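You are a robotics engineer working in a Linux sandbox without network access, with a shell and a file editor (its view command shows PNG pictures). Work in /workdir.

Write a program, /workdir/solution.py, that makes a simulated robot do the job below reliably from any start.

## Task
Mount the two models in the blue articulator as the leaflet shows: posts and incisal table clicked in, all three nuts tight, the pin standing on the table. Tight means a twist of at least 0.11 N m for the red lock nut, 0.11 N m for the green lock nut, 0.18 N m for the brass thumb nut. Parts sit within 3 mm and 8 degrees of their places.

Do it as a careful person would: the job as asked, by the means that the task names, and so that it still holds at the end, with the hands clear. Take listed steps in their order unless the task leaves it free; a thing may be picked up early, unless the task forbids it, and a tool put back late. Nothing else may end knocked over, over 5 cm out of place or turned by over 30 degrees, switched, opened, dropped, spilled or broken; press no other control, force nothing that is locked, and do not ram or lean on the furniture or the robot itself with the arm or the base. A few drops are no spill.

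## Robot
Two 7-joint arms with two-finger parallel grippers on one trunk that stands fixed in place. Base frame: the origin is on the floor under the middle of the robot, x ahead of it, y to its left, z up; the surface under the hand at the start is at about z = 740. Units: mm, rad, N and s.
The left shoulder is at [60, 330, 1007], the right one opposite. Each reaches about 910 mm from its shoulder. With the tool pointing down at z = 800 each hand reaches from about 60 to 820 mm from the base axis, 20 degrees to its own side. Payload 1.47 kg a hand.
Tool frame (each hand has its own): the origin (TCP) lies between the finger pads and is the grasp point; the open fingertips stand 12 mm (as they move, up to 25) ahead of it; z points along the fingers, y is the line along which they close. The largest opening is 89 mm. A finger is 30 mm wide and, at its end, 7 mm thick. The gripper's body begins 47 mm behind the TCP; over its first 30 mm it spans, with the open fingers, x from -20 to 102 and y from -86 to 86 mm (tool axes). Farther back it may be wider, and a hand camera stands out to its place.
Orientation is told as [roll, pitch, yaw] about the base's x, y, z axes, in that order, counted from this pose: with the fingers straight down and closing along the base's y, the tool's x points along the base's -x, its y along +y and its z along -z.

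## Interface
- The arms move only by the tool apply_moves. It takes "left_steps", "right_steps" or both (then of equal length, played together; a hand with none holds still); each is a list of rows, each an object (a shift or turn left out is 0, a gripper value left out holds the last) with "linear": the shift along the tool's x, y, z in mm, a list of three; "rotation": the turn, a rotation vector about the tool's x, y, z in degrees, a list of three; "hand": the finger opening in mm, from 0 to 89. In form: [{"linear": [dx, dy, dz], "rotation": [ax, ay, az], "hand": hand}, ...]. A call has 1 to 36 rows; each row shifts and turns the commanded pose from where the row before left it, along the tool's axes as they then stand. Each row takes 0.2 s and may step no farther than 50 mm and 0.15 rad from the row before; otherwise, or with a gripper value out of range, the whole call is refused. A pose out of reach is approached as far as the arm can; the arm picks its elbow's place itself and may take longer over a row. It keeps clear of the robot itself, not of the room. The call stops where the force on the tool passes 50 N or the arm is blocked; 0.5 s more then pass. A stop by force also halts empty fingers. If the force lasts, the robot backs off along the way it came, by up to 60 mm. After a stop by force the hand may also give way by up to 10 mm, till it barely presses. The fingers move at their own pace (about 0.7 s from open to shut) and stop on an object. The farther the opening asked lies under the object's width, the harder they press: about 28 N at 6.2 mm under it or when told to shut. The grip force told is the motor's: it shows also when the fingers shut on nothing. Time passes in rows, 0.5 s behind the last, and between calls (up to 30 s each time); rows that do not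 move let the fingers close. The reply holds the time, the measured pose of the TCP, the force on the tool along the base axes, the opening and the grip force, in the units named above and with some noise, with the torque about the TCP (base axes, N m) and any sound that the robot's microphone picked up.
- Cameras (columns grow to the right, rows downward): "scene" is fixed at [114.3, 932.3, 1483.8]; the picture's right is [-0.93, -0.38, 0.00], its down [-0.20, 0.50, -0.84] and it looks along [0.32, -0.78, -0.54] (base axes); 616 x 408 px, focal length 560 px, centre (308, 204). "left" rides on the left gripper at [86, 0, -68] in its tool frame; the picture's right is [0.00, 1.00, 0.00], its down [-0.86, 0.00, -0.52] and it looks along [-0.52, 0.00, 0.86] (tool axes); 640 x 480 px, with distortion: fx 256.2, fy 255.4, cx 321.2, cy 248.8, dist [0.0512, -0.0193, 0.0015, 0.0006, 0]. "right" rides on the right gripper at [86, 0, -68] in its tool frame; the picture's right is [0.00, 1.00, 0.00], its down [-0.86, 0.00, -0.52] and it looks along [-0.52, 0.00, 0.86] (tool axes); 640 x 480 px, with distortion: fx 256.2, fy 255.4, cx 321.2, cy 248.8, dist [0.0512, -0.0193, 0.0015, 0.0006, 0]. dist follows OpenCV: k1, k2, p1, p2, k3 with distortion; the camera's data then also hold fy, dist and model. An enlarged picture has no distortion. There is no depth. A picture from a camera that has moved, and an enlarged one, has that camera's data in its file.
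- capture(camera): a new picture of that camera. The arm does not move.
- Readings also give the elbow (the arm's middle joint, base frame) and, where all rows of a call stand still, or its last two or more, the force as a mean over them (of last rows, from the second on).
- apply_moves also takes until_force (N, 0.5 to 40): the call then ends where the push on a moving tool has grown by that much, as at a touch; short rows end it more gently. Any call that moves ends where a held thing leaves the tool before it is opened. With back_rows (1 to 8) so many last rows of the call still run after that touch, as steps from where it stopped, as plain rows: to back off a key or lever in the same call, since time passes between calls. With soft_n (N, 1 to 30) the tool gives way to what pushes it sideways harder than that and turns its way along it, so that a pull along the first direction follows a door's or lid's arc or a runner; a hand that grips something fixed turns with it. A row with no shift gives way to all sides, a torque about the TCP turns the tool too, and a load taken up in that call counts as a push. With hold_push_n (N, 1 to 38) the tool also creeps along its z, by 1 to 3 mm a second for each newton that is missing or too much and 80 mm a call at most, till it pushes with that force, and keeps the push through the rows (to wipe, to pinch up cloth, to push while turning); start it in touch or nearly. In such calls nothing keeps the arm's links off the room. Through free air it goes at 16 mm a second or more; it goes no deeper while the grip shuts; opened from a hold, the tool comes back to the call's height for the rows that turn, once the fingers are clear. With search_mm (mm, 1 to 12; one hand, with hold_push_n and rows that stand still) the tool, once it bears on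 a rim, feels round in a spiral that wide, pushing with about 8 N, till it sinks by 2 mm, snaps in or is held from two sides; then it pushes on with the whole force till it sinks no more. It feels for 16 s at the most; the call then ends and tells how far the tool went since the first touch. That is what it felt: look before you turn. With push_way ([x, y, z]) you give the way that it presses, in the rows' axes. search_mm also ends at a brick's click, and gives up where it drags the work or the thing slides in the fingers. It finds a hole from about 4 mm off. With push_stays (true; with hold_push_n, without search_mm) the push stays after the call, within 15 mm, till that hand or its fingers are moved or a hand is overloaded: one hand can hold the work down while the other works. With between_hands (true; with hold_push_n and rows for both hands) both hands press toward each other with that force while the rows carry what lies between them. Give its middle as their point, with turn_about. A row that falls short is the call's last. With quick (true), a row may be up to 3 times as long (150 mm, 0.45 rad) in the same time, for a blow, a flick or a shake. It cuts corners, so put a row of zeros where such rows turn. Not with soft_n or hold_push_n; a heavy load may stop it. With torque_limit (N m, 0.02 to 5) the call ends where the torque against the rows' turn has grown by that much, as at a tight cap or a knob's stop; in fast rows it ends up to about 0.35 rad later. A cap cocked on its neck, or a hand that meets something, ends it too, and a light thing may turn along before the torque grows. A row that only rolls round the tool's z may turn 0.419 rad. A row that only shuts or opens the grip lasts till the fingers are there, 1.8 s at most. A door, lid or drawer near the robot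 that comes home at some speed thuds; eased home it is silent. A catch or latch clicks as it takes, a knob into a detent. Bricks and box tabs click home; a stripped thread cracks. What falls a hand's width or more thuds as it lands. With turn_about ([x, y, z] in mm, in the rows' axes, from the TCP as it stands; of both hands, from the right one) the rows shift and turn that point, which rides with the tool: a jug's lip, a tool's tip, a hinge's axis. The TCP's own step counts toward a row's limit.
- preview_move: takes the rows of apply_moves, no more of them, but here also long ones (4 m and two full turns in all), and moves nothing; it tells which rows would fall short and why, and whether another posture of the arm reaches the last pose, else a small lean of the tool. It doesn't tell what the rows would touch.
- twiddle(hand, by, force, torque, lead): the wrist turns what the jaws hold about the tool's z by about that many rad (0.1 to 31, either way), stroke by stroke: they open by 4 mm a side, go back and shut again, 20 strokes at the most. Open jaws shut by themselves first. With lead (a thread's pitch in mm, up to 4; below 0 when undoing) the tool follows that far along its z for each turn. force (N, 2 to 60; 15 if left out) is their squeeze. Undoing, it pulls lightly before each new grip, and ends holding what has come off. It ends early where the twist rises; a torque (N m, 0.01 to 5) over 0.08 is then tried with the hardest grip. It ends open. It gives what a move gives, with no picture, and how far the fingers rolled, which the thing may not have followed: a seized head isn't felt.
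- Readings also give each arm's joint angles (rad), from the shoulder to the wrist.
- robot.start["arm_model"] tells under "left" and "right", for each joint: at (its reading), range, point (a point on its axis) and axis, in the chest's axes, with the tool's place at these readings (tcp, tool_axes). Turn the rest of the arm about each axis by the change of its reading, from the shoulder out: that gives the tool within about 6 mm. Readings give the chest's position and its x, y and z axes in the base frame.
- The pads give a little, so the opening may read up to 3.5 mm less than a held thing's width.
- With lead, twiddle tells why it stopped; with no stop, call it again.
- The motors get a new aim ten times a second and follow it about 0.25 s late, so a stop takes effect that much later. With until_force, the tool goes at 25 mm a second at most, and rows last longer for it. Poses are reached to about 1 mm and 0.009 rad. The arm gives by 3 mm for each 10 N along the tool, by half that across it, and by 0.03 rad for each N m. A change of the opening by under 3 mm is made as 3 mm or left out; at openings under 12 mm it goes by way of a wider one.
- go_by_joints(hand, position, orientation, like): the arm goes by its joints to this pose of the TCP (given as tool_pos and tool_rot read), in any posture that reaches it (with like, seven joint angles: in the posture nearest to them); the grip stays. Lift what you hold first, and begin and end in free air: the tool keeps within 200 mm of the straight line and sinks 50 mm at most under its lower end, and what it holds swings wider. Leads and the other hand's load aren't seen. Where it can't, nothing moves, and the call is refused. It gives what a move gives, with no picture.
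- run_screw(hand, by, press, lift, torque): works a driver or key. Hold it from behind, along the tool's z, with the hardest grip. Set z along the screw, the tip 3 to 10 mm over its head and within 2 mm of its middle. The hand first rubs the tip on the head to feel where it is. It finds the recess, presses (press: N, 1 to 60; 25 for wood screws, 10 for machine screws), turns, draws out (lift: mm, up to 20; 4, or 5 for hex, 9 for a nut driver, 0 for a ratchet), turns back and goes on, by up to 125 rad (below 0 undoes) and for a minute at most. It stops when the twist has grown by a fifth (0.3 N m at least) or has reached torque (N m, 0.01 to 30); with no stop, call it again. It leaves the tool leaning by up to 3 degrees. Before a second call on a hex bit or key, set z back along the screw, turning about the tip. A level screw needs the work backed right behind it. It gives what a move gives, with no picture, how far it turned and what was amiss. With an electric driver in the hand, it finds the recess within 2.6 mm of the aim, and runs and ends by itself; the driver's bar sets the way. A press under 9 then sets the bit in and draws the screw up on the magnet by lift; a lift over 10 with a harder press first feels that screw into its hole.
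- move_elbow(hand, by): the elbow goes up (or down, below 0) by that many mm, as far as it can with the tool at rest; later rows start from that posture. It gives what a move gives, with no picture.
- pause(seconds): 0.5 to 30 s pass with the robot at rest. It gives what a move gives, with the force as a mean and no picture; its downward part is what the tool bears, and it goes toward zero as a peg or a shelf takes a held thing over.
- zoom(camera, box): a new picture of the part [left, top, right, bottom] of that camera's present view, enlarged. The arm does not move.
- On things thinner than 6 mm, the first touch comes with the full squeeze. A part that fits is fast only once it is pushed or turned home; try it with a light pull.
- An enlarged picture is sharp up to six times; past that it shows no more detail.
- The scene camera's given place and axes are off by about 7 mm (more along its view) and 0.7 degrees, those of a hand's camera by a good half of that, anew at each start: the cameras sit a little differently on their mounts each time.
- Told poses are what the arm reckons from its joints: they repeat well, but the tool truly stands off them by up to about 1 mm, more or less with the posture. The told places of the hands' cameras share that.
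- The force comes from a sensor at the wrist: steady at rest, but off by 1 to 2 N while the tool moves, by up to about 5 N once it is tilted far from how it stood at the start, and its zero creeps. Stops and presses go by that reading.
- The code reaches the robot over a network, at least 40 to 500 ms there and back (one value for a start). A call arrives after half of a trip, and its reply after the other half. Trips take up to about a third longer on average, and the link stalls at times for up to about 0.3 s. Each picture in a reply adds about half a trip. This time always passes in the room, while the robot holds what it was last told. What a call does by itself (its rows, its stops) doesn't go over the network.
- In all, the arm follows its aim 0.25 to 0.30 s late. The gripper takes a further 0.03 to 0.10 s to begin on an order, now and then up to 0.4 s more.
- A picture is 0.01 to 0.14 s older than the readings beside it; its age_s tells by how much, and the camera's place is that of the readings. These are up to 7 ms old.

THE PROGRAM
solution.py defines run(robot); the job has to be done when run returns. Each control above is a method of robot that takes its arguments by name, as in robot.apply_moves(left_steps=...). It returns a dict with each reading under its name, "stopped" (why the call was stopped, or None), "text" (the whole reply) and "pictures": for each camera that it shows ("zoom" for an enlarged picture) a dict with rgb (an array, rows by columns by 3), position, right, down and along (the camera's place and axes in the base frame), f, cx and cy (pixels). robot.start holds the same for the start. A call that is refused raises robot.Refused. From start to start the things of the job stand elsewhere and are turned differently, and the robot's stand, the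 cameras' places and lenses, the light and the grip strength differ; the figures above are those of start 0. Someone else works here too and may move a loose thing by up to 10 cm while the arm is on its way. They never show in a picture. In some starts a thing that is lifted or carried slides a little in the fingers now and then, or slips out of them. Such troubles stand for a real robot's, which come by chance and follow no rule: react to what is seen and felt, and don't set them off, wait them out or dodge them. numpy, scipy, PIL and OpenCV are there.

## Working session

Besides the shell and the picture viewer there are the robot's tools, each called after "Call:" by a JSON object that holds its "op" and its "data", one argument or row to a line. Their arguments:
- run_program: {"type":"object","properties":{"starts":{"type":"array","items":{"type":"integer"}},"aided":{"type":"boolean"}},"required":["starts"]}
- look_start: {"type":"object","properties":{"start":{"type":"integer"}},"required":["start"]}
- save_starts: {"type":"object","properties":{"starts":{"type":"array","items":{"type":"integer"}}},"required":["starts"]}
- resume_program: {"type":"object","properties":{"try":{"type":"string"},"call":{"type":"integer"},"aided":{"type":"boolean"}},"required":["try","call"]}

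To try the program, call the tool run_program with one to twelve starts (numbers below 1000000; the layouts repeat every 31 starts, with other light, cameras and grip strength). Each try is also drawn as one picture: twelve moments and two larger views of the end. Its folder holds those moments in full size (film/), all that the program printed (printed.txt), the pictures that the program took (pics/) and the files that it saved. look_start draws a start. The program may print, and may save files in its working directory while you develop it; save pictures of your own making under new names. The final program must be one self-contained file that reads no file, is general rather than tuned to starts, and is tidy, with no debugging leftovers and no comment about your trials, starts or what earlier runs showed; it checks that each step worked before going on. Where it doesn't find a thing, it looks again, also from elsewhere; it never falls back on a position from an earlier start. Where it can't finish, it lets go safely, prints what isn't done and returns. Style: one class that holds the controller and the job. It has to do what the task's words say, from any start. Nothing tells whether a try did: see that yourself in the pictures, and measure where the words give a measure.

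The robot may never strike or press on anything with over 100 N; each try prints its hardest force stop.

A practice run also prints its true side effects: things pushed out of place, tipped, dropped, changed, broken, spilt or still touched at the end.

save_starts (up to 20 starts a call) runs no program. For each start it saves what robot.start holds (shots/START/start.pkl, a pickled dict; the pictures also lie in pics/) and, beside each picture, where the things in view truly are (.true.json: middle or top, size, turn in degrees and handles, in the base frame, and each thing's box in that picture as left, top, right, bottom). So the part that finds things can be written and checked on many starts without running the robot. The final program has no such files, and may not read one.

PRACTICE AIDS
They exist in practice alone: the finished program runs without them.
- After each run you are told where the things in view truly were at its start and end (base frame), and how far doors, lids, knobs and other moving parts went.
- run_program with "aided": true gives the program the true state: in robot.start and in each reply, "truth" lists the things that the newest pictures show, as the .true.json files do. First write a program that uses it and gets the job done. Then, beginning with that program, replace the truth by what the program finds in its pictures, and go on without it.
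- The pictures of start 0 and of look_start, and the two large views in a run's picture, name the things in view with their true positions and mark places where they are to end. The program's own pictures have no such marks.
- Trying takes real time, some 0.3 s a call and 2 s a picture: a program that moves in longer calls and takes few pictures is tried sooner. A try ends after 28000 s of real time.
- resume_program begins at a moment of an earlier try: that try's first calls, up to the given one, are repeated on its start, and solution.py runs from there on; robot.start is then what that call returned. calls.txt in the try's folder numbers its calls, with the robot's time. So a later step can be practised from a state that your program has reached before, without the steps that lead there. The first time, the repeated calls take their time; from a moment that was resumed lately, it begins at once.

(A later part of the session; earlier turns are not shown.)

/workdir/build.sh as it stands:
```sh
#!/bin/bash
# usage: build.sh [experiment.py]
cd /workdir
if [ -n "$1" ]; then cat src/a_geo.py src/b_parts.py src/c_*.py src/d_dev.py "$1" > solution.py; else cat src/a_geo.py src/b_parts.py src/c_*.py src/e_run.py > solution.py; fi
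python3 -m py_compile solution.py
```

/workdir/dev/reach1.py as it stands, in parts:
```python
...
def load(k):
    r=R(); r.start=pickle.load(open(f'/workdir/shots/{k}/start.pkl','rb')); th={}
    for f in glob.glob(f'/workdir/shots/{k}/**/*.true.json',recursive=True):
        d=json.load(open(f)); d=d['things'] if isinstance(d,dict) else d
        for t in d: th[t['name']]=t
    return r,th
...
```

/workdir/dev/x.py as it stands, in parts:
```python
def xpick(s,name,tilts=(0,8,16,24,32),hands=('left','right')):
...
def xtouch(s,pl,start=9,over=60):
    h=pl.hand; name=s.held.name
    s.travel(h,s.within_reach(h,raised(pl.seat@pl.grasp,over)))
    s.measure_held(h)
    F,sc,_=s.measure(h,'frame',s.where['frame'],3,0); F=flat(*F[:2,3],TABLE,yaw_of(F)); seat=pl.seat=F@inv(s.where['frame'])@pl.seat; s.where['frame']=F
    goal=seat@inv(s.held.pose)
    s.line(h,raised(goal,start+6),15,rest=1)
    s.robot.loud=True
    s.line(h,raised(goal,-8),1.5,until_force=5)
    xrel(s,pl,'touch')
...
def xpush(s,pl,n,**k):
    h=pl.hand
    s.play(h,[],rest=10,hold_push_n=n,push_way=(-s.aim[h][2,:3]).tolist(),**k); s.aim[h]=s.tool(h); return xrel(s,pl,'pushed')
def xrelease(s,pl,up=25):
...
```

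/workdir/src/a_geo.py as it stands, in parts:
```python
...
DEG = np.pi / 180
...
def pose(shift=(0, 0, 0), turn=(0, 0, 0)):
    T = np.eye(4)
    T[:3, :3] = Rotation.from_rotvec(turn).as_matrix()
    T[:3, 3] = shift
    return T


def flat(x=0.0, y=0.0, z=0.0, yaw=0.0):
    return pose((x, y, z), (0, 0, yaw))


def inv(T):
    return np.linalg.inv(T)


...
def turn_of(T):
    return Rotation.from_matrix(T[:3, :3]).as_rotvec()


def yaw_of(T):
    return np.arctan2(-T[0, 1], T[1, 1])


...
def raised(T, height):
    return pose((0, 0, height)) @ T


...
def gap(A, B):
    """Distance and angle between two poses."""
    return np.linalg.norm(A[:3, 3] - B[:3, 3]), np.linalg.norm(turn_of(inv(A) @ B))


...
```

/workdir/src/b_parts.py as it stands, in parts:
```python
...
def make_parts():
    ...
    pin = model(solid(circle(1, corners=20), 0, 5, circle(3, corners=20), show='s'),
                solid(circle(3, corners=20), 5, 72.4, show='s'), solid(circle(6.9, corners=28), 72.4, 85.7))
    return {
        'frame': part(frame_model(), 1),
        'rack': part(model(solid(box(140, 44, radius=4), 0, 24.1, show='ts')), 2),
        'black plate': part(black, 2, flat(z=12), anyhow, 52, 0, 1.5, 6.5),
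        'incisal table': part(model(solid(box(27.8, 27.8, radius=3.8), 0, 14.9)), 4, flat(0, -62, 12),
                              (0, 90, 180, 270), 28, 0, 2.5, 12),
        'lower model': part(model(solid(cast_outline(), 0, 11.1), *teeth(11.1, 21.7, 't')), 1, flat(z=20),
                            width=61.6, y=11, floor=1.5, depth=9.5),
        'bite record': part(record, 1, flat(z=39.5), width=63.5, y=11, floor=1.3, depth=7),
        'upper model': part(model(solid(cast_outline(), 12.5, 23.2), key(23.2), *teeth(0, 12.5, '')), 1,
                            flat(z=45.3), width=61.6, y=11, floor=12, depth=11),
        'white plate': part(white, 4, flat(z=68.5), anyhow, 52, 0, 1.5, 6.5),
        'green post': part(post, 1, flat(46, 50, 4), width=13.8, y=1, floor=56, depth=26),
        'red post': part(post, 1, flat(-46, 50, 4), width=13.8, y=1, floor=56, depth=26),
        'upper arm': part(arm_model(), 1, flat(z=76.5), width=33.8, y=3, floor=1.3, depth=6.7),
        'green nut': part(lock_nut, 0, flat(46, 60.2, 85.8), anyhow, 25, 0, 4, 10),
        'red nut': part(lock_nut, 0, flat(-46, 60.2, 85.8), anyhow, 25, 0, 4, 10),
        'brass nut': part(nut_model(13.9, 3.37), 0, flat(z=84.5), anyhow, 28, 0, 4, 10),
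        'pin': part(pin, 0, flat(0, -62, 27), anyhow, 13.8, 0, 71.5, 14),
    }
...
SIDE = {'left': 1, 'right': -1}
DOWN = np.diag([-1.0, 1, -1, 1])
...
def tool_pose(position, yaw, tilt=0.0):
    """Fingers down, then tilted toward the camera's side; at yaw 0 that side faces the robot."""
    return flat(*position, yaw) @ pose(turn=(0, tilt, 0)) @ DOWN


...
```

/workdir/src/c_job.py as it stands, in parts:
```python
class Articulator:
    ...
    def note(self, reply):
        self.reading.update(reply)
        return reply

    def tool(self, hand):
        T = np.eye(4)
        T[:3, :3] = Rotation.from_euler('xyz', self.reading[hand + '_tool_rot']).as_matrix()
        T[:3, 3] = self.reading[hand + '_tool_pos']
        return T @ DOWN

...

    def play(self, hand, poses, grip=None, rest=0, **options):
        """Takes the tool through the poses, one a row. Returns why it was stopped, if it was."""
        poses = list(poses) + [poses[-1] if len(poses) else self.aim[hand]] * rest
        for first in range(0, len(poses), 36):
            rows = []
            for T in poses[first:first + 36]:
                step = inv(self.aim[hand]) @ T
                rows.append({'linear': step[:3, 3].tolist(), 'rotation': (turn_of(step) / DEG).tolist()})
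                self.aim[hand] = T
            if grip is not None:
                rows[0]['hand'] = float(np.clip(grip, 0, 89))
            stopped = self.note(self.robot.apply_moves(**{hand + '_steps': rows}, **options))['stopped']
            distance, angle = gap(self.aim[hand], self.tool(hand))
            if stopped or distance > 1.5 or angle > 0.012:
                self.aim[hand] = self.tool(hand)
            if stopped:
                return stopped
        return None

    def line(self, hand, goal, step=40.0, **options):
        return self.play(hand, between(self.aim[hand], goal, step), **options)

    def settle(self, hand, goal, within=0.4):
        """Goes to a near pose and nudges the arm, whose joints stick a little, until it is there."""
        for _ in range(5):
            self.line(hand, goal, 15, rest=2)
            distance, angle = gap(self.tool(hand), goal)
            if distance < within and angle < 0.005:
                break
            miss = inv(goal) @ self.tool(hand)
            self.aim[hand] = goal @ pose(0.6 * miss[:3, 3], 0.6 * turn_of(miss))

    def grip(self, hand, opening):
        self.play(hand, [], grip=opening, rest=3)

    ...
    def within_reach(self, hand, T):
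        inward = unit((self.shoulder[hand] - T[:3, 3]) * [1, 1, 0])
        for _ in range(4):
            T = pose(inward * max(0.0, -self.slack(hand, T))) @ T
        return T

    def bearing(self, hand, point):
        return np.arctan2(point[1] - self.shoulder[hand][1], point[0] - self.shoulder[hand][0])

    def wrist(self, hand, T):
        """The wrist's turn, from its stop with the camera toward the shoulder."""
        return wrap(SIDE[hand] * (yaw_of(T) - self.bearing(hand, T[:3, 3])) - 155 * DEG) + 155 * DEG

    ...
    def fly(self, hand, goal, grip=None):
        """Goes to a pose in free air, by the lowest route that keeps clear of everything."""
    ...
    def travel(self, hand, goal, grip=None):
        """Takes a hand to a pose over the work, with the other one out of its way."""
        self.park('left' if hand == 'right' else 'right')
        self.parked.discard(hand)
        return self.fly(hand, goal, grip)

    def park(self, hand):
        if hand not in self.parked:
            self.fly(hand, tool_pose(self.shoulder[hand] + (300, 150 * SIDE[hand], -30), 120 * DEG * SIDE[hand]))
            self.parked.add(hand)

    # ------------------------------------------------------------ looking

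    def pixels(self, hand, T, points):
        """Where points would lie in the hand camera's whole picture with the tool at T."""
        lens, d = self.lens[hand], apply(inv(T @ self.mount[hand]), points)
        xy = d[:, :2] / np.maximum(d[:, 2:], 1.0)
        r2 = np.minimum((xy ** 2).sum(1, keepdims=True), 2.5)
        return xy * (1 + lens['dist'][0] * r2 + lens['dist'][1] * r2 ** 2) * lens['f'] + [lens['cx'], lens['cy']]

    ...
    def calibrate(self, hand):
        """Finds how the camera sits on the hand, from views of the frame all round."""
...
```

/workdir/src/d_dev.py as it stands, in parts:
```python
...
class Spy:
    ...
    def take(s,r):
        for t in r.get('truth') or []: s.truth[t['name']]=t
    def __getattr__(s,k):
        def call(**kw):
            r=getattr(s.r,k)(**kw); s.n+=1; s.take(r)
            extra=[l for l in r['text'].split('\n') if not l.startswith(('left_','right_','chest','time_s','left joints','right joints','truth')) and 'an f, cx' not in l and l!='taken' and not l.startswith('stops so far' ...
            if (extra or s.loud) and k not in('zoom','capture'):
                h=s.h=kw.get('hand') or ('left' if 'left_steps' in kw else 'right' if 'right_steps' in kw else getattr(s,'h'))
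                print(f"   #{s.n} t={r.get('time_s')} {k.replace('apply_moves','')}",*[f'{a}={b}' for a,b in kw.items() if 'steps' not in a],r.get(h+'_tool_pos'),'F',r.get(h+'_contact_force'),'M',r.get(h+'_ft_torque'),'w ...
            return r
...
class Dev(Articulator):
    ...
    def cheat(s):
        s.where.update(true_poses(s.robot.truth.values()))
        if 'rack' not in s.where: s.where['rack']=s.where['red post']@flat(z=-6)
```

```bash
cd /workdir; cut -c1-330 runs/009_start0/printed.txt | head -90
```

```text
PLAN lower model right 4.5 [385.22 201.29 762.5 ] rpy[-180.    0.  169.]
  #92 measure lower model 0.48 [395.74 199.52 740.19] rpy[-0.   0.  79.3] d=[ 0.3  0.3 -0.3] (0.3s)
   #94 t=198.9  until_force=6 [384.2, 201.5, 761.3] F [0.2, 0.0, 0.3] M [0.02, 0.04, 0.0] w 73.5 | 
   #95 t=200.5  [384.3, 201.5, 761.5] F [0.1, -0.1, 0.4] M [0.0, 0.05, 0.0] w 62.0 | 
   #96 t=202.3  [385.0, 201.4, 801.0] F [0.1, 0.3, -0.5] M [-0.03, 0.03, 0.01] w 62.0 | 
  #97 held lower model 0.47 change [ 0.03 -0.23 -0.09] rpy[-0.5  0.1 -0.1] w=62.0
  #100 held lower model 0.46 change [-0.04 -0.08  0.04] rpy[-0.2  0.2 -0.1] w=62.0
  #101 measure frame 0.78 [562.86 -57.05 740.1 ] rpy[  0.1  -0.1 -84. ] d=[-0.6  0.1  0. ] (0.1s)
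   #103 t=216.8  until_force=5 [574.8, -55.8, 782.4] F [-0.2, 0.0, 0.3] M [0.01, 0.03, 0.01] w 62.0 | stopped in row 14 (right hand): TOUCH; 
touch [0.32 0.39 0.68] rpy[ 0.  -0.  -0.2] [-0.2  0.   0.3]
   #104 t=219.6  hold_push_n=8 push_way=[-0.016999181178498725, -0.0029995620110922837, 0.9998510041336172] [574.9, -55.8, 782.1] F [-2.7, -1.2, 7.6] M [0.09, 0.31, 0.06] w 62.0 | 
pushed [0.25 0.36 0.45] rpy[-0.3  0.2 -0. ] [-2.7 -1.2  7.6]
   #105 t=221.6  [574.8, -55.9, 782.0] F [0.0, 0.0, 0.1] M [0.03, 0.01, 0.0] w 69.8 | 
  #108 measure frame 0.78 [562.59 -57.33 740.36] rpy[ -0.1  -0.1 -84. ] d=[ 0.2 -0.3  0.4] (0.2s)
  #109 measure lower model 0.61 [563.36 -57.45 760.81] rpy[ -1.1   0.6 -84. ] d=[0.2 0.1 0.4] rel [ 0.19  0.76 20.81] rpy[-1.1  0.6 -0.1] (0.1s)
== SAVE lower model: call 110 t=226.7
PLAN bite record right 7.8 [ 389.34 -297.89  761.37] rpy[180.   0. 142.]
  #112 measure bite record 0.57 [ 397.97 -304.24  739.73] rpy[-0.2  0.  51.1] d=[ 0.3  0.3 -0.3] (0.1s)
   #114 t=236.0  until_force=6 [389.7, -297.5, 762.1] F [-0.1, 0.0, 0.3] M [0.01, 0.01, 0.0] w 75.6 | 
   #115 t=238.2  [389.7, -297.5, 762.2] F [-0.1, -0.1, 0.1] M [0.02, 0.01, 0.0] w 63.9 | 
   #116 t=240.0  [389.5, -297.0, 802.3] F [-0.1, 0.1, 0.2] M [0.0, 0.0, 0.01] w 63.9 | 
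  #117 held bite record 0.55 change [-0.06 -0.04 -0.12] rpy[-0.2 -0.7 -0.4] w=63.9
  #119 held bite record 0.57 change [ 0.14 -0.46 -0.32] rpy[-0.1  0.5  0.4] w=63.9
  #120 measure frame 0.73 [562.74 -57.1  740.29] rpy[ -0.1  -0.1 -84. ] d=[-0.2  0.2  0.3] (0.1s)
   #122 t=252.1  until_force=5 [574.3, -56.1, 803.1] F [0.0, 0.2, 1.0] M [-0.02, 0.0, 0.02] w 63.9 | stopped in row 14 (right hand): TOUCH; 
touch [0.13 0.55 0.91] rpy[-0.   0.  -0.1] [0.  0.2 1. ]
   #123 t=254.9  hold_push_n=8 push_way=[-0.009999833334166663, 0.003999789335541856, 0.999942000827328] [575.0, -55.9, 802.9] F [-1.5, -1.1, 7.0] M [-0.08, -0.04, 0.0] w 63.9 | 
pushed [-0.02  1.35  0.67] rpy[ 0.2  0.  -0.2] [-1.5 -1.1  7. ]
   #124 t=256.9  [574.9, -55.9, 803.0] F [-0.2, 0.1, 0.4] M [0.02, 0.0, 0.02] w 71.3 | 
  #127 measure frame 0.72 [562.52 -57.06 740.14] rpy[ -0.1  -0.1 -84. ] d=[-0.1 -0.2  0.1] (0.1s)
  #128 measure bite record 0.64 [563.53 -57.09 780.41] rpy[ -0.2  -0.3 -84.4] d=[ 0.1 -0.6  0.2] rel [ 0.13  1.   40.41] rpy[-0.2 -0.3 -0.5] (0.1s)
== SAVE bite record: call 129 t=261.9
PLAN upper model right 12.0 [727.49 -73.06 773.99] rpy[-180.   -8.   67.]
  #131 measure upper model 0.65 [722.08 -84.64 739.98] rpy[ -0.1  -0.1 -23.6] d=[-0.5  0.3 -0. ] (0.1s)
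   #133 t=269.2  until_force=6 [727.5, -72.4, 773.9] F [0.3, 0.1, 0.5] M [0.0, 0.07, 0.02] w 74.1 | 
   #134 t=270.9  [727.4, -72.4, 774.0] F [-0.2, 0.3, 0.3] M [-0.03, 0.01, 0.01] w 62.3 | 
   #135 t=272.7  [727.2, -73.1, 813.7] F [0.0, 0.3, -0.5] M [-0.02, 0.01, 0.01] w 62.3 | 
  #136 held upper model 0.67 change [ 0.19 -0.35 -0.25] rpy[ 0.4 -0.4  0.6] w=62.3
  #138 held upper model 0.63 change [0.   0.01 0.01] rpy[-0.2 -0.1 -0.1] w=62.3
  #139 measure frame 0.74 [562.41 -57.04 739.79] rpy[  0.2  -0.1 -84. ] d=[-0.  -0.1 -0.2] (0.1s)
   #141 t=282.4  until_force=5 [576.6, -55.2, 819.9] F [0.0, 0.4, 0.5] M [-0.03, 0.0, 0.0] w 62.3 | stopped in row 14 (right hand): TOUCH; 
touch [-0.65  0.56  0.39] rpy[ 0.1  0.1 -0.2] [0.  0.4 0.5]
   #142 t=285.2  hold_push_n=8 push_way=[-0.1425131302333595, 0.013856648100536662, 0.9896959134069957] [576.7, -55.1, 819.8] F [-0.7, -0.5, 6.5] M [-0.23, 0.05, 0.01] w 62.3 | 
pushed [-0.58  0.74  0.26] rpy[ 0.2 -0.1 -0.2] [-0.7 -0.5  6.5]
   #143 t=287.2  [576.6, -55.1, 819.8] F [0.1, 0.1, 0.2] M [0.01, 0.03, 0.01] w 69.8 | 
  #146 measure frame 0.71 [562.51 -56.97 739.88] rpy[ -0.   0. -84.] d=[-0.1  0.1 -0.1] (0.1s)
  #147 measure upper model 0.63 [563.42 -56.66 785.78] rpy[ -0.1  -0.6 -84.4] d=[0.3 0.3 0.2] rel [-0.21  0.94 45.78] rpy[-0.1 -0.6 -0.4] (0.1s)
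== SAVE upper model: call 148 t=292.2
PLAN white plate left 6.1 [596.   182.   763.81] rpy[-180.    0. -145.]
  #151 measure white plate 0.74 [596.34 182.17 739.91] rpy[ -0.1  -0.  -55. ] d=[ 0.1  0.4 -0.1] (0.1s)
   #153 t=304.2  until_force=6 [597.0, 182.4, 763.8] F [0.2, 0.4, -0.1] M [-0.06, 0.05, 0.01] w 63.9 | 
   #154 t=305.8  [596.9, 182.3, 764.0] F [0.2, 0.4, 0.0] M [-0.05, 0.03, 0.01] w 52.1 | 
   #155 t=307.6  [596.3, 182.2, 803.8] F [0.1, 0.2, -0.6] M [-0.03, 0.03, 0.01] w 52.1 | 
  #156 held white plate 0.67 change [0.11 0.16 0.16] rpy[ 0.2  0.  -0.3] w=52.1
  #158 held white plate 0.66 change [-0.    0.04  0.03] rpy[-0.1 -0.1  0.1] w=52.1
  #159 measure frame 0.70 [562.24 -57.1  739.98] rpy[ -0.1   0.  -83.7] d=[ 0.1 -0.3 -0. ] (0.1s)
   #161 t=317.0  until_force=5 [562.5, -57.1, 837.4] F [-0.2, 0.5, 0.5] M [-0.06, 0.0, 0.0] w 52.1 | stopped in row 11 (left hand): TOUCH; 
touch [ 0.07 -0.29  5.09] rpy[ 0.2  0.2 -0. ] [-0.2  0.5  0.5]
   #162 t=319.9  hold_push_n=8 push_way=[0.006999942833473393, -0.0019999496668996835, 0.9999735001497081] [562.7, -57.3, 837.3] F [-0.8, 1.5, 8.1] M [0.0, 0.07, 0.01] w 52.1 | 
pushed [ 0.34 -0.58  4.99] rpy[ 0.  -0.1 -0. ] [-0.8  1.5  8.1]
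   #163 t=321.3  [561.5, -56.5, 846.7] F [-0.1, 0.4, -0.7] M [-0.06, -0.02, 0.01] w 52.1 | 
  #165 held white plate 0.60 change [-0.06  0.04  0.11] rpy[-0.4 -0.1 -0. ] w=52.1
  #166 measure frame 0.73 [562.3  -57.07 740.32] rpy[  0.2  -0.  -83.8] d=[-0.   0.1  0.3] (0.1s)
   #168 t=331.7  until_force=5 [563.1, -57.1, 833.0] F [0.0, 0.3, 0.3] M [-0.04, -0.05, 0.01] w 52.1 | stopped in row 15 (left hand): TOUCH; 
touch [-0.37 -1.02  0.8 ] rpy[-0.2  0.  -0. ] [0.  0.3 0.3]
   #169 t=334.5  hold_push_n=8 push_way=[0.006999942833473391, -0.001999949666899683, 0.999973500149708] [563.3, -57.5, 832.9] F [-1.5, 2.4, 7.7] M [0.14, 0.02, 0.02] w 52.1 | 
pushed [-0.74 -1.22  0.7 ] rpy[-0.3 -0.1 -0. ] [-1.5  2.4  7.7]
   #170 t=336.6  [563.3, -57.5, 832.9] F [-0.2, 0.3, -0.2] M [-0.05, -0.02, 0.01] w 60.1 | 
  #173 measure frame 0.70 [562.57 -57.19 740.51] rpy[  0.    0.  -83.8] d=[0.1 0.3 0.5] (0.1s)
  #174 measure white plate 0.73 [563.68 -57.65 809.17] rpy[ 0.1  0.  95.8] d=[ 0.  -0.1 -0. ] rel [ 0.58  1.06 69.17] rpy[  0.1   0.  179.6] (0.1s)
== SAVE white plate: call 175 t=341.5
PLAN green post left 19.4 [719.36 165.97 826.84] rpy[180.  -8. -15.]
  #178 measure green post 0.80 [719.96 165.71 746.47] rpy[   0.    -0.1 -104.9] d=[ 0.1 -0.   0.5] (0.1s)
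   #180 t=349.8  until_force=6 [719.3, 165.7, 827.5] F [-0.1, 0.2, -0.2] M [-0.04, -0.02, 0.0] w 25.7 | 
   #181 t=351.6  [719.3, 165.7, 827.6] F [-0.1, 0.4, -0.1] M [-0.09, -0.02, 0.0] w 13.9 | 
   #182 t=353.4  [719.6, 165.5, 867.7] F [-0.1, 0.3, -0.8] M [-0.04, -0.01, 0.0] w 13.9 | 
  #183 held green post 0.57 change [ 0.04 -0.82  0.36] rpy[-0.7  0.3  0.3] w=13.9
   #184 t=356.6  [648.5, -14.1, 944.8] F [-0.2, 0.7, -0.7] M [-0.12, -0.03, -0.01] w 13.9 | left hand out of reach, approached as far as the arm can: row 8 (row 8: joint 1 at its end (1 is at the shoulder); short by 19.0 mm and 0.017 rad)
   #185 t=357.6  [647.5, -15.4, 943.6] F [0.0, 0.4, -0.6] M [-0.06, 0.0, -0.01] w 13.9 | left hand out of reach, approached as far as the arm can: row 1 (row 1: joint 1 at its end (1 is at the shoulder); short by 33.0 mm and 0.035 rad)
  #186 held green post 0.61 change [ 0.16 -0.04  0.1 ] rpy[-0.1 -0.1  0. ] w=13.9
  #187 measure frame 0.73 [562.2  -56.99 740.42] rpy[  0.2  -0.1 -83.8] d=[-0.2 -0.3  0.4] (0.1s)
   #188 t=359.5  [646.4, -18.2, 938.4] F [0.0, 0.6, -0.6] M [-0.09, 0.01, 0.0] w 13.9 | left hand out of reach, approached as far as the arm can: row 1 (row 1: joint 1 at its end (1 is at the shoulder); short by 9.0 mm and 0.0 rad)
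   #189 t=362.1  until_force=5 [645.4, -22.6, 928.2] F [0.3, 0.6, -1.0] M [-0.09, 0.04, -0.01] w 13.9 | left hand out of reach, approached as far as the arm can: row 9 (row 9: joint 1 at its end (1 is at the shoulder); short by 4.0 mm and 0.0 rad)
   #190 t=363.2  until_force=5 [644.2, -25.0, 923.5] F [0.2, 0.4, -0.5] M [-0.05, 0.04, -0.01] w 13.9 | left hand out of reach, approached as far as the arm can: row 1 (row 1: joint 1 at its end (1 is at the shoulder); short by 39.0 mm and 0.017 rad)
Traceback (most recent call last):
  File "solution.py", line 867, in run
```

```bash
cd /workdir
python3 - <<'EOF'
import pickle,numpy as np
np.set_printoptions(suppress=True,precision=3,linewidth=170)
for k in (0,1,5):
    s=pickle.load(open(f'/workdir/shots/{k}/start.pkl','rb'))
    print(k,s['chest position'],s['chest axes'])
    for h in ('left','right'):
        m=s['arm_model'][h]
        print(h,{a:np.array(b).tolist() for a,b in m.items()} if k==0 else (m['range'],m['point'][0],m['axis'][0],m['at']))
EOF
```

```text
0 [-0.1, -0.1, 1007.0] [[1.0, 0.0004, 0.0], [-0.0004, 1.0, 0.0], [0.0, 0.0, 1.0]]
left {'at': [0.66776, -0.32166, -0.25063, 2.03226, -0.07994, 1.42262, -2.70107], 'range': [[-3.05433, 3.05433], [-2.02458, 2.05949], [-3.05433, 3.05433], [-0.05236, 3.15905], [-3.05433, 3.05433], [-1.65806, 3.10669], [-3.05433, 3.05433]], 'point': [[60.0, 330.0, 0.0], [60.0, 330.0, 0.0], [-12.7, 387.4, 278.0], [33.2, 367.7, 294.1], [352.5, 223.7, 319.7], [352.5, 223.7, 319.7], [421.1, 191.3, 222.7]], 'axis': [[0.0, 0.0, -1.0], [0.6193, 0.7852, 0.0], [0.2482, -0.1958, -0.9487], [0.4152, 0.9064, -0.0784], [-0.8942, 0.4224, 0.1482], [0.4272, 0.9041, 0.0006], [0.0002, -0.0007, 1.0]], 'slides': [False, False, False, False, False, False, False], 'tcp': [421.1, 191.4, 72.9], 'tool_axes':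 [[-1.0, 0.0008, 0.0002], [0.0008, 1.0, 0.0007], [-0.0002, 0.0007, -1.0]]}
right {'at': [1.34809, -0.65607, -0.76236, 2.11935, -0.43476, 1.53414, -2.42444], 'range': [[-3.05433, 3.05433], [-2.02458, 2.05949], [-3.05433, 3.05433], [-0.05236, 3.15905], [-3.05433, 3.05433], [-1.65806, 3.10669], [-3.05433, 3.05433]], 'point': [[60.0, -330.0, 0.0], [60.0, -330.0, 0.0], [20.5, -504.3, 232.2], [62.5, -483.0, 255.3], [343.9, -280.9, 312.9], [343.9, -280.9, 312.9], [401.1, -230.9, 215.9]], 'axis': [[0.0, 0.0, 1.0], [-0.9753, 0.2209, 0.0], [-0.1347, -0.5949, 0.7924], [-0.5844, 0.6935, 0.4213], [0.753, 0.657, -0.0368], [-0.6574, 0.7535, 0.0005], [-0.0005, 0.0003, -1.0]], 'slides': [False, False, False, False, False, False, False], 'tcp': [401.0, -230.9, 66.1], 'tool_axes': [[-1.0, -0.0001, 0.0005], [-0.0001, 1.0, 0.0003], [-0.0005, 0.0003, -1.0]]}
1 [-0.1, -0.1, 1006.9] [[1.0, 0.0004, 0.0], [-0.0004, 1.0, 0.0], [0.0, 0.0, 1.0]]
left ([[-3.05433, 3.05433], [-2.02458, 2.05949], [-3.05433, 3.05433], [-0.05236, 3.15905], [-3.05433, 3.05433], [-1.65806, 3.10669], [-3.05433, 3.05433]], [60.0, 330.0, 0.0], [0.0, 0.0, -1.0], [0.50457, 0.13439, 0.18954, 1.6085, -0.02793, 1.4015, -2.44486])
right ([[-3.05433, 3.05433], [-2.02458, 2.05949], [-3.05433, 3.05433], [-0.05236, 3.15905], [-3.05433, 3.05433], [-1.65806, 3.10669], [-3.05433, 3.05433]], [60.0, -330.0, 0.0], [0.0, 0.0, 1.0], [-1.11876, -0.30927, 0.77318, 1.94849, 0.2159, 1.42122, 2.73929])
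5 [-0.1, -0.1, 1007.0] [[1.0, 0.0004, 0.0], [-0.0004, 1.0, 0.0], [0.0, 0.0, 1.0]]
left ([[-3.05433, 3.05433], [-2.02458, 2.05949], [-3.05433, 3.05433], [-0.05236, 3.15905], [-3.05433, 3.05433], [-1.65806, 3.10669], [-3.05433, 3.05433]], [60.0, 330.0, 0.0], [0.0, 0.0, -1.0], [0.7025, -0.21555, -0.23283, 2.02807, -0.05114, 1.32313, -2.65342])
right ([[-3.05433, 3.05433], [-2.02458, 2.05949], [-3.05433, 3.05433], [-0.05236, 3.15905], [-3.05433, 3.05433], [-1.65806, 3.10669], [-3.05433, 3.05433]], [60.0, -330.0, 0.0], [0.0, 0.0, 1.0], [-0.95138, 0.71733, 1.44147, 1.61687, -0.71646, 1.45037, -2.59024])
```

```bash
cd /workdir; python3 - <<'EOF'
s=open('/workdir/src/d_dev.py').read()
s=s.replace("s.n+=1; s.take(r)\n","s.n+=1; s.take(r)\n            if 'left_joint angles' in r:\n                with open('joints.txt','a') as f: print(s.n,k,*[f\"| {np.round(r[h+'_tool_pos']).astype(int)} {np.round(r[h+'_joint angles'],1)}\" for h in SIDE],file=f)\n",1)
open('/workdir/src/d_dev.py','w').write(s)
EOF
cat dev/x.py > dev/e4.py; cat >> dev/e4.py <<'EOF'
def run(robot):
    s=Dev(robot); s.cheat(); s.robot.loud=False
    for h in SIDE:
        P=tool_pose(s.shoulder[h]+(400,200*SIDE[h],-20),120*DEG*SIDE[h])
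        e=Rotation.from_matrix((P@DOWN)[:3,:3]).as_euler('xyz')
        r=s.note(s.robot.go_by_joints(hand=h,position=P[:3,3].tolist(),orientation=e.tolist(),like=[-SIDE[h]*s.bearing(h,P[:3,3]),0,0,1.7,0,1.4,s.wrist(h,P)-165*DEG]))
        print(r['text'][:900]); s.aim[h]=s.tool(h)
    for h in ('left','right'):
        s.calibrate(h)
        for n in ('lower model','bite record','white plate','brass nut','upper model','green nut'):
            T=s.within_reach(h,tool_pose(s.where[n][:3,3]+(0,0,100),s.bearing(h,s.where[n][:3,3])+SIDE[h]*2))
            s.travel(h,T)
EOF
./build.sh dev/e4.py
```

```text
(no output)
```

Call:
{"op": "run_program", "data": {
  "starts": [0],
  "aided": true
}}

```text
start 0: the program ran to its end; ended at 107 s after 38 calls; force stops 0; side effects: none; picture: runs/010_start0/film.png
truly, at the start (base frame, mm): articulator frame middle [556.0, -57.0, 750.0], turned -84.0 degrees; incisal pin middle [695.0, 70.0, 789.0], turned -105.0 degrees; black mounting plate middle [565.0, 76.0, 746.0], turned -110.0 degrees; white mounting plate middle [596.0, 182.0, 755.0], turned -55.0 degrees; yellow lower model middle [397.0, 199.0, 752.0], turned 79.0 degrees; purple bite record middle [401.0, -307.0, 744.0], turned 52.0 degrees; green upper model middle [722.0, -86.0, 754.0], turned -23.0 degrees; upper arm middle [618.0, -245.0, 748.0], turned 172.0 degrees; red post middle [710.0, 115.0, 793.0], turned -105.0 degrees; red lock nut middle [421.0, -68.0, 747.0], turned 64.0 degrees; green post middle [723.0, 165.0, 793.0], turned -105.0 degrees; green lock nut middle [467.0, 70.0, 747.0], turned 162.0 degrees; incisal table middle [506.0, -157.0, 747.0], turned -2.0 degrees; brass thumb nut middle [361.0, -57.0, 747.0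], turned 157.0 degrees; small steel ring middle [499.0, 345.0, 767.0], turned -90.0 degrees; premolar die middle [519.0, -384.0, 763.0], turned -90.0 degrees
truly, at the end (base frame, mm): articulator frame middle [556.0, -57.0, 750.0], turned -84.0 degrees; incisal pin middle [695.0, 70.0, 789.0], turned -105.0 degrees; black mounting plate middle [565.0, 76.0, 746.0], turned -110.0 degrees; white mounting plate middle [596.0, 182.0, 755.0], turned -55.0 degrees; yellow lower model middle [397.0, 199.0, 752.0], turned 79.0 degrees; purple bite record middle [401.0, -307.0, 744.0], turned 52.0 degrees; green upper model middle [722.0, -86.0, 754.0], turned -23.0 degrees; upper arm middle [618.0, -245.0, 748.0], turned 172.0 degrees; red post middle [710.0, 115.0, 793.0], turned -105.0 degrees; red lock nut middle [421.0, -68.0, 747.0], turned 64.0 degrees; green post middle [723.0, 165.0, 793.0], turned -105.0 degrees; green lock nut middle [467.0, 70.0, 747.0], turned 162.0 degrees; incisal table middle [506.0, -157.0, 747.0], turned -2.0 degrees; brass thumb nut middle [361.0, -57.0, 747.0], turned 157.0 degrees; large steel ring middle [499.0, 425.0, 767.0], turned -90.0 degrees; post rack middle [707.0, 115.0, 752.0], turned -105.0 degrees
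time_s: 4.1
left_tool_pos: [459.9, 530.4, 986.8]
left_tool_rot: [-0.002, 0.002, 2.098]
left_contact_force: [-0.1, 0.6, -0.3]
left_ft_torque: [-0.08, -0.02, -0.01]
left_grip_width: 88.7
left_gripper_force: 0.1
left_joint angles: [-0.407, -0.087, -0.056, 2.082, -0.003, 1.145, -1.506]
left_elbow: [83.0, 343.0, 1302.9]
right_tool_pos: [401.2, -230.6, 1073.2]
right_tool_rot: [0.0, 0.0, 0.0]
right_contact_force: [0.0, -0.2, 0.0]
right_ft_torque: [0.04, 0.0, -0.01]
right_grip_width: 88.7
right_gripper_force: 0.0
right_joint angles: [1.349, -0.656, -0.763, 2.119, -0.435, 1.534, -2.424]
right_elbow: [63.1, -483.1, 1262.0]
chest position: [-0.1, -0.1, 1007.0]
chest axes: [[1.0, 0.0001, 0.0], [-0.0001, 1.0, 0.0], [0.0, 0.0, 1.0]]
time_s: 7.1
left_tool_pos: [460.2, 529.9, 987.1]
left_tool_rot: [-0.002, 0.002, 2.096]
left_contact_force: [-0.3, 0.4, -0.1]
left_ft_torque: [-0.06, -0.05, 0.0]
left_grip_width: 88.7
left_gripper_force: 0.0
left_joint angles: [-0.407, -0.087, -0.056, 2.082, -0.003, 1.145, -1.506]
left_elbow: [83.0, 343.0, 1302.9]
right_tool_pos: [459.6, -530.6, 986.6]
right_tool_rot: [-0.002, 0.001, -2.096]
right_contact_force: [-0.2, 0.0, 0.0]
right_ft_torque: [0.0, -0.01, 0.0]
right_grip_width: 88.7
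right_gripper_force: 0.1
right_joint angles: [-0.447, -0.084, -0.019, 2.079, 0.0, 1.15, -1.511]
right_elbow: [84.0, -343.0, 1303.2]
chest position: [-0.1, -0.2, 1007.0]
chest axes: [[1.0, 0.0, 0.0], [0.0, 1.0, 0.0], [0.0, 0.0, 1.0]]
  #6 measure frame 0.78 [564.36 -54.58 740.49] rpy[ -0.2  -0.1 -83.7] d=[-1.5  2.1  1. ] (0.3s)
  #8 measure frame 0.79 [560.72 -53.64 738.97] rpy[  0.1  -0.2 -83.7] d=[-1.3 -3.5 -1.5] (0.2s)
  #10 measure frame 0.74 [558.32 -56.74 739.55] rpy[  0.   -0.3 -83.6] d=[ 2.8 -2.7  0.6] (0.2s)
  #12 measure frame 0.75 [561.17 -60.62 738.8 ] rpy[ -0.1  -0.4 -83.7] d=[ 4.2  2.4 -0.8] (0.2s)
  #14 measure frame 0.77 [564.43 -59.67 740.2 ] rpy[  0.   -0.1 -83.7] d=[-0.6  3.4  1.4] (0.2s)
  #24 measure frame 0.80 [569.7  -56.96 739.32] rpy[ -0.3  -0.2 -83. ] d=[ 0.6  7.7 -0.7] (0.2s)
  #26 measure frame 0.81 [566.13 -63.11 735.77] rpy[  0.1  -0.1 -83. ] d=[ 5.7 -4.3 -3.6] (0.2s)
  #28 measure frame 0.82 [558.43 -63.23 736.96] rpy[  0.3  -0.1 -83. ] d=[-0.8 -7.7  1.2] (0.2s)
  #30 measure frame 0.76 [556.51 -55.52 734.46] rpy[ -0.2  -0.5 -83.1] d=[-7.9 -1.  -2.5] (0.2s)
  #32 measure frame 0.77 [561.97 -49.97 738.45] rpy[  0.1  -0.3 -83. ] d=[-4.8  6.1  4.1] (0.2s)
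```

```bash
cd /workdir; cat runs/010_start0/joints.txt
```

```text
1 go_by_joints | [460 530 987] [-0.4 -0.1 -0.1  2.1 -0.   1.1 -1.5] | [ 401 -231 1073] [ 1.3 -0.7 -0.8  2.1 -0.4  1.5 -2.4]
2 go_by_joints | [460 530 987] [-0.4 -0.1 -0.1  2.1 -0.   1.1 -1.5] | [ 460 -531  987] [-0.4 -0.1 -0.   2.1  0.   1.2 -1.5]
3 apply_moves | [460 530 987] [-0.4 -0.1 -0.1  2.1 -0.   1.1 -1.5] | [ 360 -480  977] [-0.4 -0.5 -0.   2.5 -0.   1.2 -1.5]
4 apply_moves | [513 -49 900] [ 0.2  0.4  0.6  1.9 -0.5  0.8 -2.3] | [ 360 -480  977] [-0.4 -0.5 -0.   2.5 -0.   1.2 -1.5]
5 apply_moves | [516 -47 899] [ 0.2  0.4  0.6  1.9 -0.5  0.8 -2.3] | [ 360 -480  977] [-0.4 -0.5 -0.   2.5 -0.   1.2 -1.5]
7 apply_moves | [574 -38 903] [ 0.3  0.7  0.5  1.3 -0.1  1.2 -1.7] | [ 360 -480  977] [-0.4 -0.5 -0.   2.5 -0.   1.2 -1.5]
9 apply_moves | [557 -58 906] [ 0.5  0.6  0.2  1.4 -0.1  1.2 -0.5] | [ 360 -480  977] [-0.4 -0.5 -0.   2.5 -0.   1.2 -1.5]
11 apply_moves | [505 -63 897] [ 0.9  0.3 -0.1  1.9 -0.4  0.7  1.2] | [ 360 -480  977] [-0.4 -0.5 -0.   2.5 -0.   1.2 -1.5]
13 apply_moves | [562 -28 903] [ 0.7  0.5 -0.1  1.6  0.3  1.   1.8] | [ 360 -480  977] [-0.4 -0.5 -0.   2.5 -0.   1.2 -1.5]
15 apply_moves | [396 201 842] [ 0.4 -0.2 -0.   2.6 -0.   0.7 -1.1] | [ 360 -480  977] [-0.4 -0.5 -0.   2.5 -0.   1.2 -1.5]
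16 apply_moves | [396 199 840] [ 0.4 -0.1 -0.   2.6 -0.   0.7 -1.1] | [ 360 -480  977] [-0.4 -0.5 -0.   2.5 -0.   1.2 -1.5]
17 apply_moves | [ 390 -290  840] [ 1.   1.   0.2  0.9 -0.2  1.3 -1.1] | [ 360 -480  977] [-0.4 -0.5 -0.   2.5 -0.   1.2 -1.5]
18 apply_moves | [597 182 840] [ 0.3  0.4 -0.   1.8  0.   0.9 -1.2] | [ 360 -480  977] [-0.4 -0.5 -0.   2.5 -0.   1.2 -1.5]
19 apply_moves | [362 -57 841] [ 0.7  0.2  0.2  2.1 -0.1  0.8 -1.1] | [ 360 -480  977] [-0.4 -0.5 -0.   2.5 -0.   1.2 -1.5]
20 apply_moves | [656 -43 840] [ 0.5  1.   0.1  0.9 -0.1  1.3 -1.1] | [ 360 -480  977] [-0.4 -0.5 -0.   2.5 -0.   1.2 -1.5]
21 apply_moves | [468  70 840] [ 0.5  0.2  0.1  2.2 -0.   0.8 -1.1] | [ 360 -480  977] [-0.4 -0.5 -0.   2.5 -0.   1.2 -1.5]
22 apply_moves | [360 481 977] [-0.  -0.5 -0.4  2.4 -0.2  1.2 -1.3] | [ 360 -480  977] [-0.4 -0.5 -0.   2.5 -0.   1.2 -1.5]
23 apply_moves | [361 480 977] [-0.  -0.5 -0.4  2.4 -0.2  1.2 -1.3] | [514 -60 900] [ 0.1  0.1  0.4  2.2 -0.3  0.6 -2.4]
25 apply_moves | [361 480 977] [-0.  -0.5 -0.4  2.4 -0.2  1.2 -1.3] | [570 -79 903] [ 0.1  0.4  0.3  1.7  0.   1.1 -1.8]
27 apply_moves | [361 480 977] [-0.  -0.5 -0.4  2.4 -0.2  1.2 -1.3] | [556 -56 906] [ 0.4  0.4  0.2  1.7 -0.1  1.  -0.5]
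29 apply_moves | [361 480 977] [-0.  -0.5 -0.4  2.4 -0.2  1.2 -1.3] | [505 -43 897] [ 0.7  0.2 -0.   2.1 -0.4  0.7  1.3]
31 apply_moves | [361 480 977] [-0.  -0.5 -0.4  2.4 -0.2  1.2 -1.3] | [557 -86 904] [ 0.5  0.3 -0.1  1.9  0.2  0.9  1.8]
33 apply_moves | [361 480 977] [-0.  -0.5 -0.4  2.4 -0.2  1.2 -1.3] | [395 200 839] [ 0.6  0.7  0.5  1.5 -0.4  1.1 -0.9]
34 apply_moves | [361 480 977] [-0.  -0.5 -0.4  2.4 -0.2  1.2 -1.3] | [ 397 -305  841] [-0.1 -0.2  0.2  2.7  0.1  0.7 -1.2]
35 apply_moves | [361 480 977] [-0.  -0.5 -0.4  2.4 -0.2  1.2 -1.3] | [567 155 840] [ 0.6  1.   0.4  0.9 -0.4  1.3 -1. ]
36 apply_moves | [361 480 977] [-0.  -0.5 -0.4  2.4 -0.2  1.2 -1.3] | [361 -57 840] [ 0.2 -0.   0.6  2.4 -0.   0.7 -1.1]
37 apply_moves | [361 480 977] [-0.  -0.5 -0.4  2.4 -0.2  1.2 -1.3] | [718 -87 841] [ 0.2  1.   0.3  0.9 -0.3  1.3 -1. ]
38 apply_moves | [361 480 977] [-0.  -0.5 -0.4  2.4 -0.2  1.2 -1.3] | [466  70 840] [ 0.4  0.5  0.5  1.8 -0.3  0.9 -0.9]
```

```bash
cd /workdir; head -3 runs/009_start0/calls.txt; tail -2 runs/009_start0/calls.txt; python3 - <<'EOF'
s=open('/workdir/src/c_job.py').read()
old=s[s.index("    def play(self"):s.index("    def line(self")]
new='''    def play(self, hand, poses, grip=None, rest=0, **options):
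        """Takes the tool through the poses, one a row. Returns why it was stopped, if it was."""
        poses = list(poses) + [poses[-1] if len(poses) else self.aim[hand]] * rest
        for first in range(0, len(poses), 36):
            rows = []
            for T in poses[first:first + 36]:
                step = inv(self.aim[hand]) @ T
                rows.append({'linear': step[:3, 3].tolist(), 'rotation': (turn_of(step) / DEG).tolist()})
                self.aim[hand] = T
            if grip is not None:
                rows[0]['hand'] = float(np.clip(grip, 0, 89))
            stopped = self.note(self.robot.apply_moves(**{hand + '_steps': rows}, **options))['stopped']
            distance, angle = gap(self.aim[hand], self.tool(hand))
            if stopped or distance > 2 or angle > 0.015 or 'hold_push_n' in options:
                self.aim[hand] = self.tool(hand)
            if stopped or (distance > 6 or angle > 0.06) and 'hold_push_n' not in options:
                return stopped or 'fell short'
        return None

'''
s=s.replace(old,new)
old=s[s.index("    def settle(self"):s.index("    def grip(self")]
new='''    def approach(self, hand, goal, height):
        """Sinks to a height over the goal, and takes out the lag that the joints have on their way down."""
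        self.line(hand, raised(goal, height + 6), 15)
        stopped = self.line(hand, raised(goal, height), 3, rest=2)
        miss = inv(raised(goal, height)) @ self.tool(hand)
        self.aim[hand] = raised(goal, height) @ pose(0.8 * miss[:3, 3], 0.8 * turn_of(miss))
        return stopped

'''
s=s.replace(old,new)
old=s[s.index("    def park(self"):s.index("    # ------------------------------------------------------------ looking")]
new='''    def twisted(self, hand):
        return np.abs(np.take(self.reading[hand + '_joint angles'], [2, 4])).max() > 1.0

    def park(self, hand):
        """Takes a hand aside and, if its arm has wound itself up, back to a plain posture."""
        rest = tool_pose(self.shoulder[hand] + (400, 200 * SIDE[hand], -20), 120 * DEG * SIDE[hand])
        if hand in self.parked:
            return
        if self.tool(hand)[2, 3] < rest[2, 3] + 40:
            self.fly(hand, rest)
        if self.twisted(hand) or gap(self.tool(hand), rest)[0] > 10:
            try:
                self.note(self.robot.go_by_joints(hand=hand, position=rest[:3, 3].tolist(), orientation=[0, 0, yaw_of(rest)],
                                                  like=[-0.45, -0.1, 0, 2.1, 0, 1.15, -1.5]))
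                self.aim[hand] = self.tool(hand)
            except self.robot.Refused:
                self.fly(hand, rest)
        self.parked.add(hand)

'''
s=s.replace(old,new)
s=s.replace("""        self.parked.discard(hand)
        return self.fly""","""        if self.twisted(hand):
            self.park(hand)
        self.parked.discard(hand)
        return self.fly""")
open('/workdir/src/c_job.py','w').write(s)
s=open('/workdir/src/b_parts.py').read()
for a,b in (("flat(z=20)","flat(z=20.5)"),("flat(z=39.5)","flat(z=40.3)"),("flat(z=45.3)","flat(z=45.7)"),("flat(z=68.5)","flat(z=69.1)")): s=s.replace(a,b)
open('/workdir/src/b_parts.py','w').write(s)
s=open('/workdir/dev/x.py').read()
s=s.replace("s.line(h,raised(goal,start+6),15,rest=1)","s.approach(h,goal,start)")
s=s.replace("push_way=(-s.aim[h][2,:3]).tolist()","push_way=(-s.aim[h][2,:3]).round(3).tolist()")
open('/workdir/dev/x.py','w').write(s)
EOF
cat dev/x.py > dev/e3.py; cat >> dev/e3.py <<'EOF'
def run(robot):
    s=Dev(robot,'/workdir/runs/009_start0/state_175.pkl')
    print(s.reading['left_joint angles'])
    for name in ('green post','red post'):
        pl=xpick(s,name); xtouch(s,pl,20); xpush(s,pl,10); xpush(s,pl,36); xrelease(s,pl,35)
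    pl=xpick(s,'upper arm'); xtouch(s,pl,26); xpush(s,pl,8); xrelease(s,pl,35)
EOF
./build.sh dev/e3.py
```

```text
1 6.5 s apply_moves
2 9.7 s apply_moves
3 9.9 s zoom
189 362.1 s apply_moves
190 363.2 s apply_moves
```

Call:
{"op": "resume_program", "data": {
  "try": "009_start0",
  "call": 175,
  "aided": true
}}

```text
start 0: the program ran to its end; ended at 470 s after 68 calls; force stops 0; side effects: none; picture: runs/011_start0/film.png
truly, at the start (base frame, mm): articulator frame middle [556.0, -57.0, 750.0], turned -84.0 degrees; incisal pin middle [695.0, 70.0, 789.0], turned -105.0 degrees; black mounting plate middle [565.0, 76.0, 746.0], turned -110.0 degrees; white mounting plate middle [596.0, 182.0, 755.0], turned -55.0 degrees; yellow lower model middle [397.0, 199.0, 752.0], turned 79.0 degrees; purple bite record middle [401.0, -307.0, 744.0], turned 52.0 degrees; green upper model middle [722.0, -86.0, 754.0], turned -23.0 degrees; upper arm middle [618.0, -245.0, 748.0], turned 172.0 degrees; red post middle [710.0, 115.0, 793.0], turned -105.0 degrees; red lock nut middle [421.0, -68.0, 747.0], turned 64.0 degrees; green post middle [723.0, 165.0, 793.0], turned -105.0 degrees; green lock nut middle [467.0, 70.0, 747.0], turned 162.0 degrees; incisal table middle [506.0, -157.0, 747.0], turned -2.0 degrees; brass thumb nut middle [361.0, -57.0, 747.0], turned 157.0 degrees; small steel ring middle [499.0, 345.0, 767.0], turned -90.0 degrees; premolar die middle [519.0, -384.0, 763.0], turned -90.0 degrees
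truly, at the end (base frame, mm): articulator frame middle [556.0, -58.0, 750.0], turned -84.0 degrees; incisal pin middle [695.0, 70.0, 789.0], turned -105.0 degrees; black mounting plate middle [563.0, -57.0, 758.0], turned 96.0 degrees; white mounting plate middle [564.0, -58.0, 824.0], turned 96.0 degrees; yellow lower model middle [563.0, -57.0, 772.0], turned -84.0 degrees; purple bite record middle [560.0, -58.0, 784.0], turned -84.0 degrees; green upper model middle [563.0, -57.0, 800.0], turned -85.0 degrees; upper arm middle [555.0, -59.0, 825.0], turned -85.0 degrees; red post middle [611.0, -6.0, 791.0], turned -85.0 degrees; red lock nut middle [421.0, -68.0, 747.0], turned 64.0 degrees; green post middle [652.0, -86.0, 760.0], turned -64.0 degrees; green lock nut middle [467.0, 70.0, 747.0], turned 162.0 degrees; incisal table middle [501.0, -63.0, 760.0], turned 5.0 degrees; brass thumb nut middle [361.0, -57.0, 747.0], turned 157.0 degrees; large steel ring middle [499.0, 425.0, 767.0], turned -90.0 degrees; ring carrier middle [549.0, 560.0, 747.0], turned -90.0 degrees
e frame 0.76 [561.9  -57.41 740.47] rpy[  0.1  -0.1 -83.8] d=[ 0.3 -0.2  0.5] (0.1s)
   #212 t=406.2  until_force=5 [607.7, -5.8, 839.4] F [0.2, 0.6, -0.6] M [-0.08, 0.01, 0.01] w 13.9 | stopped in row 6 (left hand): TOUCH; 
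touch [-0.44 -0.13 14.56] rpy[-0.   0.2  0. ] [ 0.2  0.6 -0.6]
   #213 t=409.0  hold_push_n=10 push_way=[-0.019, -0.002, 1.0] [608.8, -6.1, 826.8] F [-4.0, 2.9, 9.3] M [0.13, 0.26, 0.05] w 13.9 | 
pushed [-0.19  0.69  1.96] rpy[-0.2  0.3  0. ] [-4.   2.9  9.3]
   #214 t=411.8  hold_push_n=36 push_way=[-0.016, -0.0, 1.0] [613.6, -6.4, 802.6] F [-4.0, 6.4, 24.9] M [0.33, 0.34, 0.03] w 13.9 | heard: snap
pushed [  1.21   6.55 -22.25] rpy[ 0.6 -0.1 -0.1] [-4.   6.4 24.9]
   #215 t=414.5  [613.5, -6.4, 802.7] F [0.2, 0.5, -0.3] M [-0.07, 0.03, 0.0] w 22.0 | 
  #218 measure frame 0.67 [562.27 -57.83 740.47] rpy[  0.   -0.  -84.8] d=[0.5 0.3 0.5] (0.1s)
  #219 measure red post 0.35 [609.38  -7.03 722.37] rpy[ -0.2  -0.2 -88. ] d=[-0.2 -3.9  0.7] (0.1s)
== SAVE red post: call 220 t=419.6
PLAN upper arm right 6.9 [ 616.4  -256.39  765.73] rpy[-180.    0.  -98.]
  #223 measure upper arm 0.75 [ 616.32 -254.16  738.91] rpy[ -0.   -0.  172.1] d=[ 0.4  0.8 -1.1] (0.3s)
   #225 t=434.4  until_force=6 [615.6, -257.4, 765.0] F [0.0, 0.0, 0.2] M [0.01, 0.02, 0.01] w 45.9 | 
   #226 t=436.2  [615.6, -257.4, 765.0] F [0.3, -0.1, 0.2] M [0.04, 0.03, 0.0] w 34.1 | 
   #227 t=438.0  [615.5, -256.6, 804.7] F [0.1, 0.0, -1.2] M [0.02, 0.02, 0.0] w 34.1 | 
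  #228 held upper arm 0.75 change [ 0.38  0.11 -0.21] rpy[ 0.2 -0.  -0.5] w=34.1
  #232 held upper arm 0.77 change [-0.01 -0.08 -0.01] rpy[ 0.  -0.2  0. ] w=34.1
  #233 measure frame 0.73 [563.02 -57.99 739.4 ] rpy[  0.2  -0.  -84.9] d=[ 0.2  0.7 -0.6] (0.1s)
   #236 t=460.2  until_force=5 [566.9, -57.6, 841.9] F [-0.3, -0.2, 0.0] M [0.07, -0.03, 0.02] w 34.1 | stopped in row 21 (right hand): TOUCH; 
touch [-0.01  0.62  0.18] rpy[0.2 0.  0.1] [-0.3 -0.2  0. ]
   #237 t=463.1  hold_push_n=8 push_way=[0.002, 0.0, 1.0] [567.1, -57.6, 841.9] F [-2.0, -1.5, 6.1] M [0.12, -0.08, 0.05] w 34.1 | 
pushed [-0.04  0.82  0.18] rpy[0.2 0.1 0.1] [-2.  -1.5  6.1]
   #238 t=465.1  [567.0, -57.6, 841.9] F [-0.1, -0.1, 0.2] M [0.02, 0.01, 0.01] w 41.2 | 
  #241 measure frame 0.78 [562.71 -57.9  739.37] rpy[  0.1   0.  -84.9] d=[-0.1 -0.3 -0.6] (0.1s)
  #242 measure upper arm 0.67 [563.64 -57.94 816.84] rpy[  0.1   0.2 -84.9] d=[ 0.  -0.2  0.2] rel [ 0.13  0.92 76.84] rpy[0.1 0.2 0. ] (0.1s)
== SAVE upper arm: call 243 t=470.3
```

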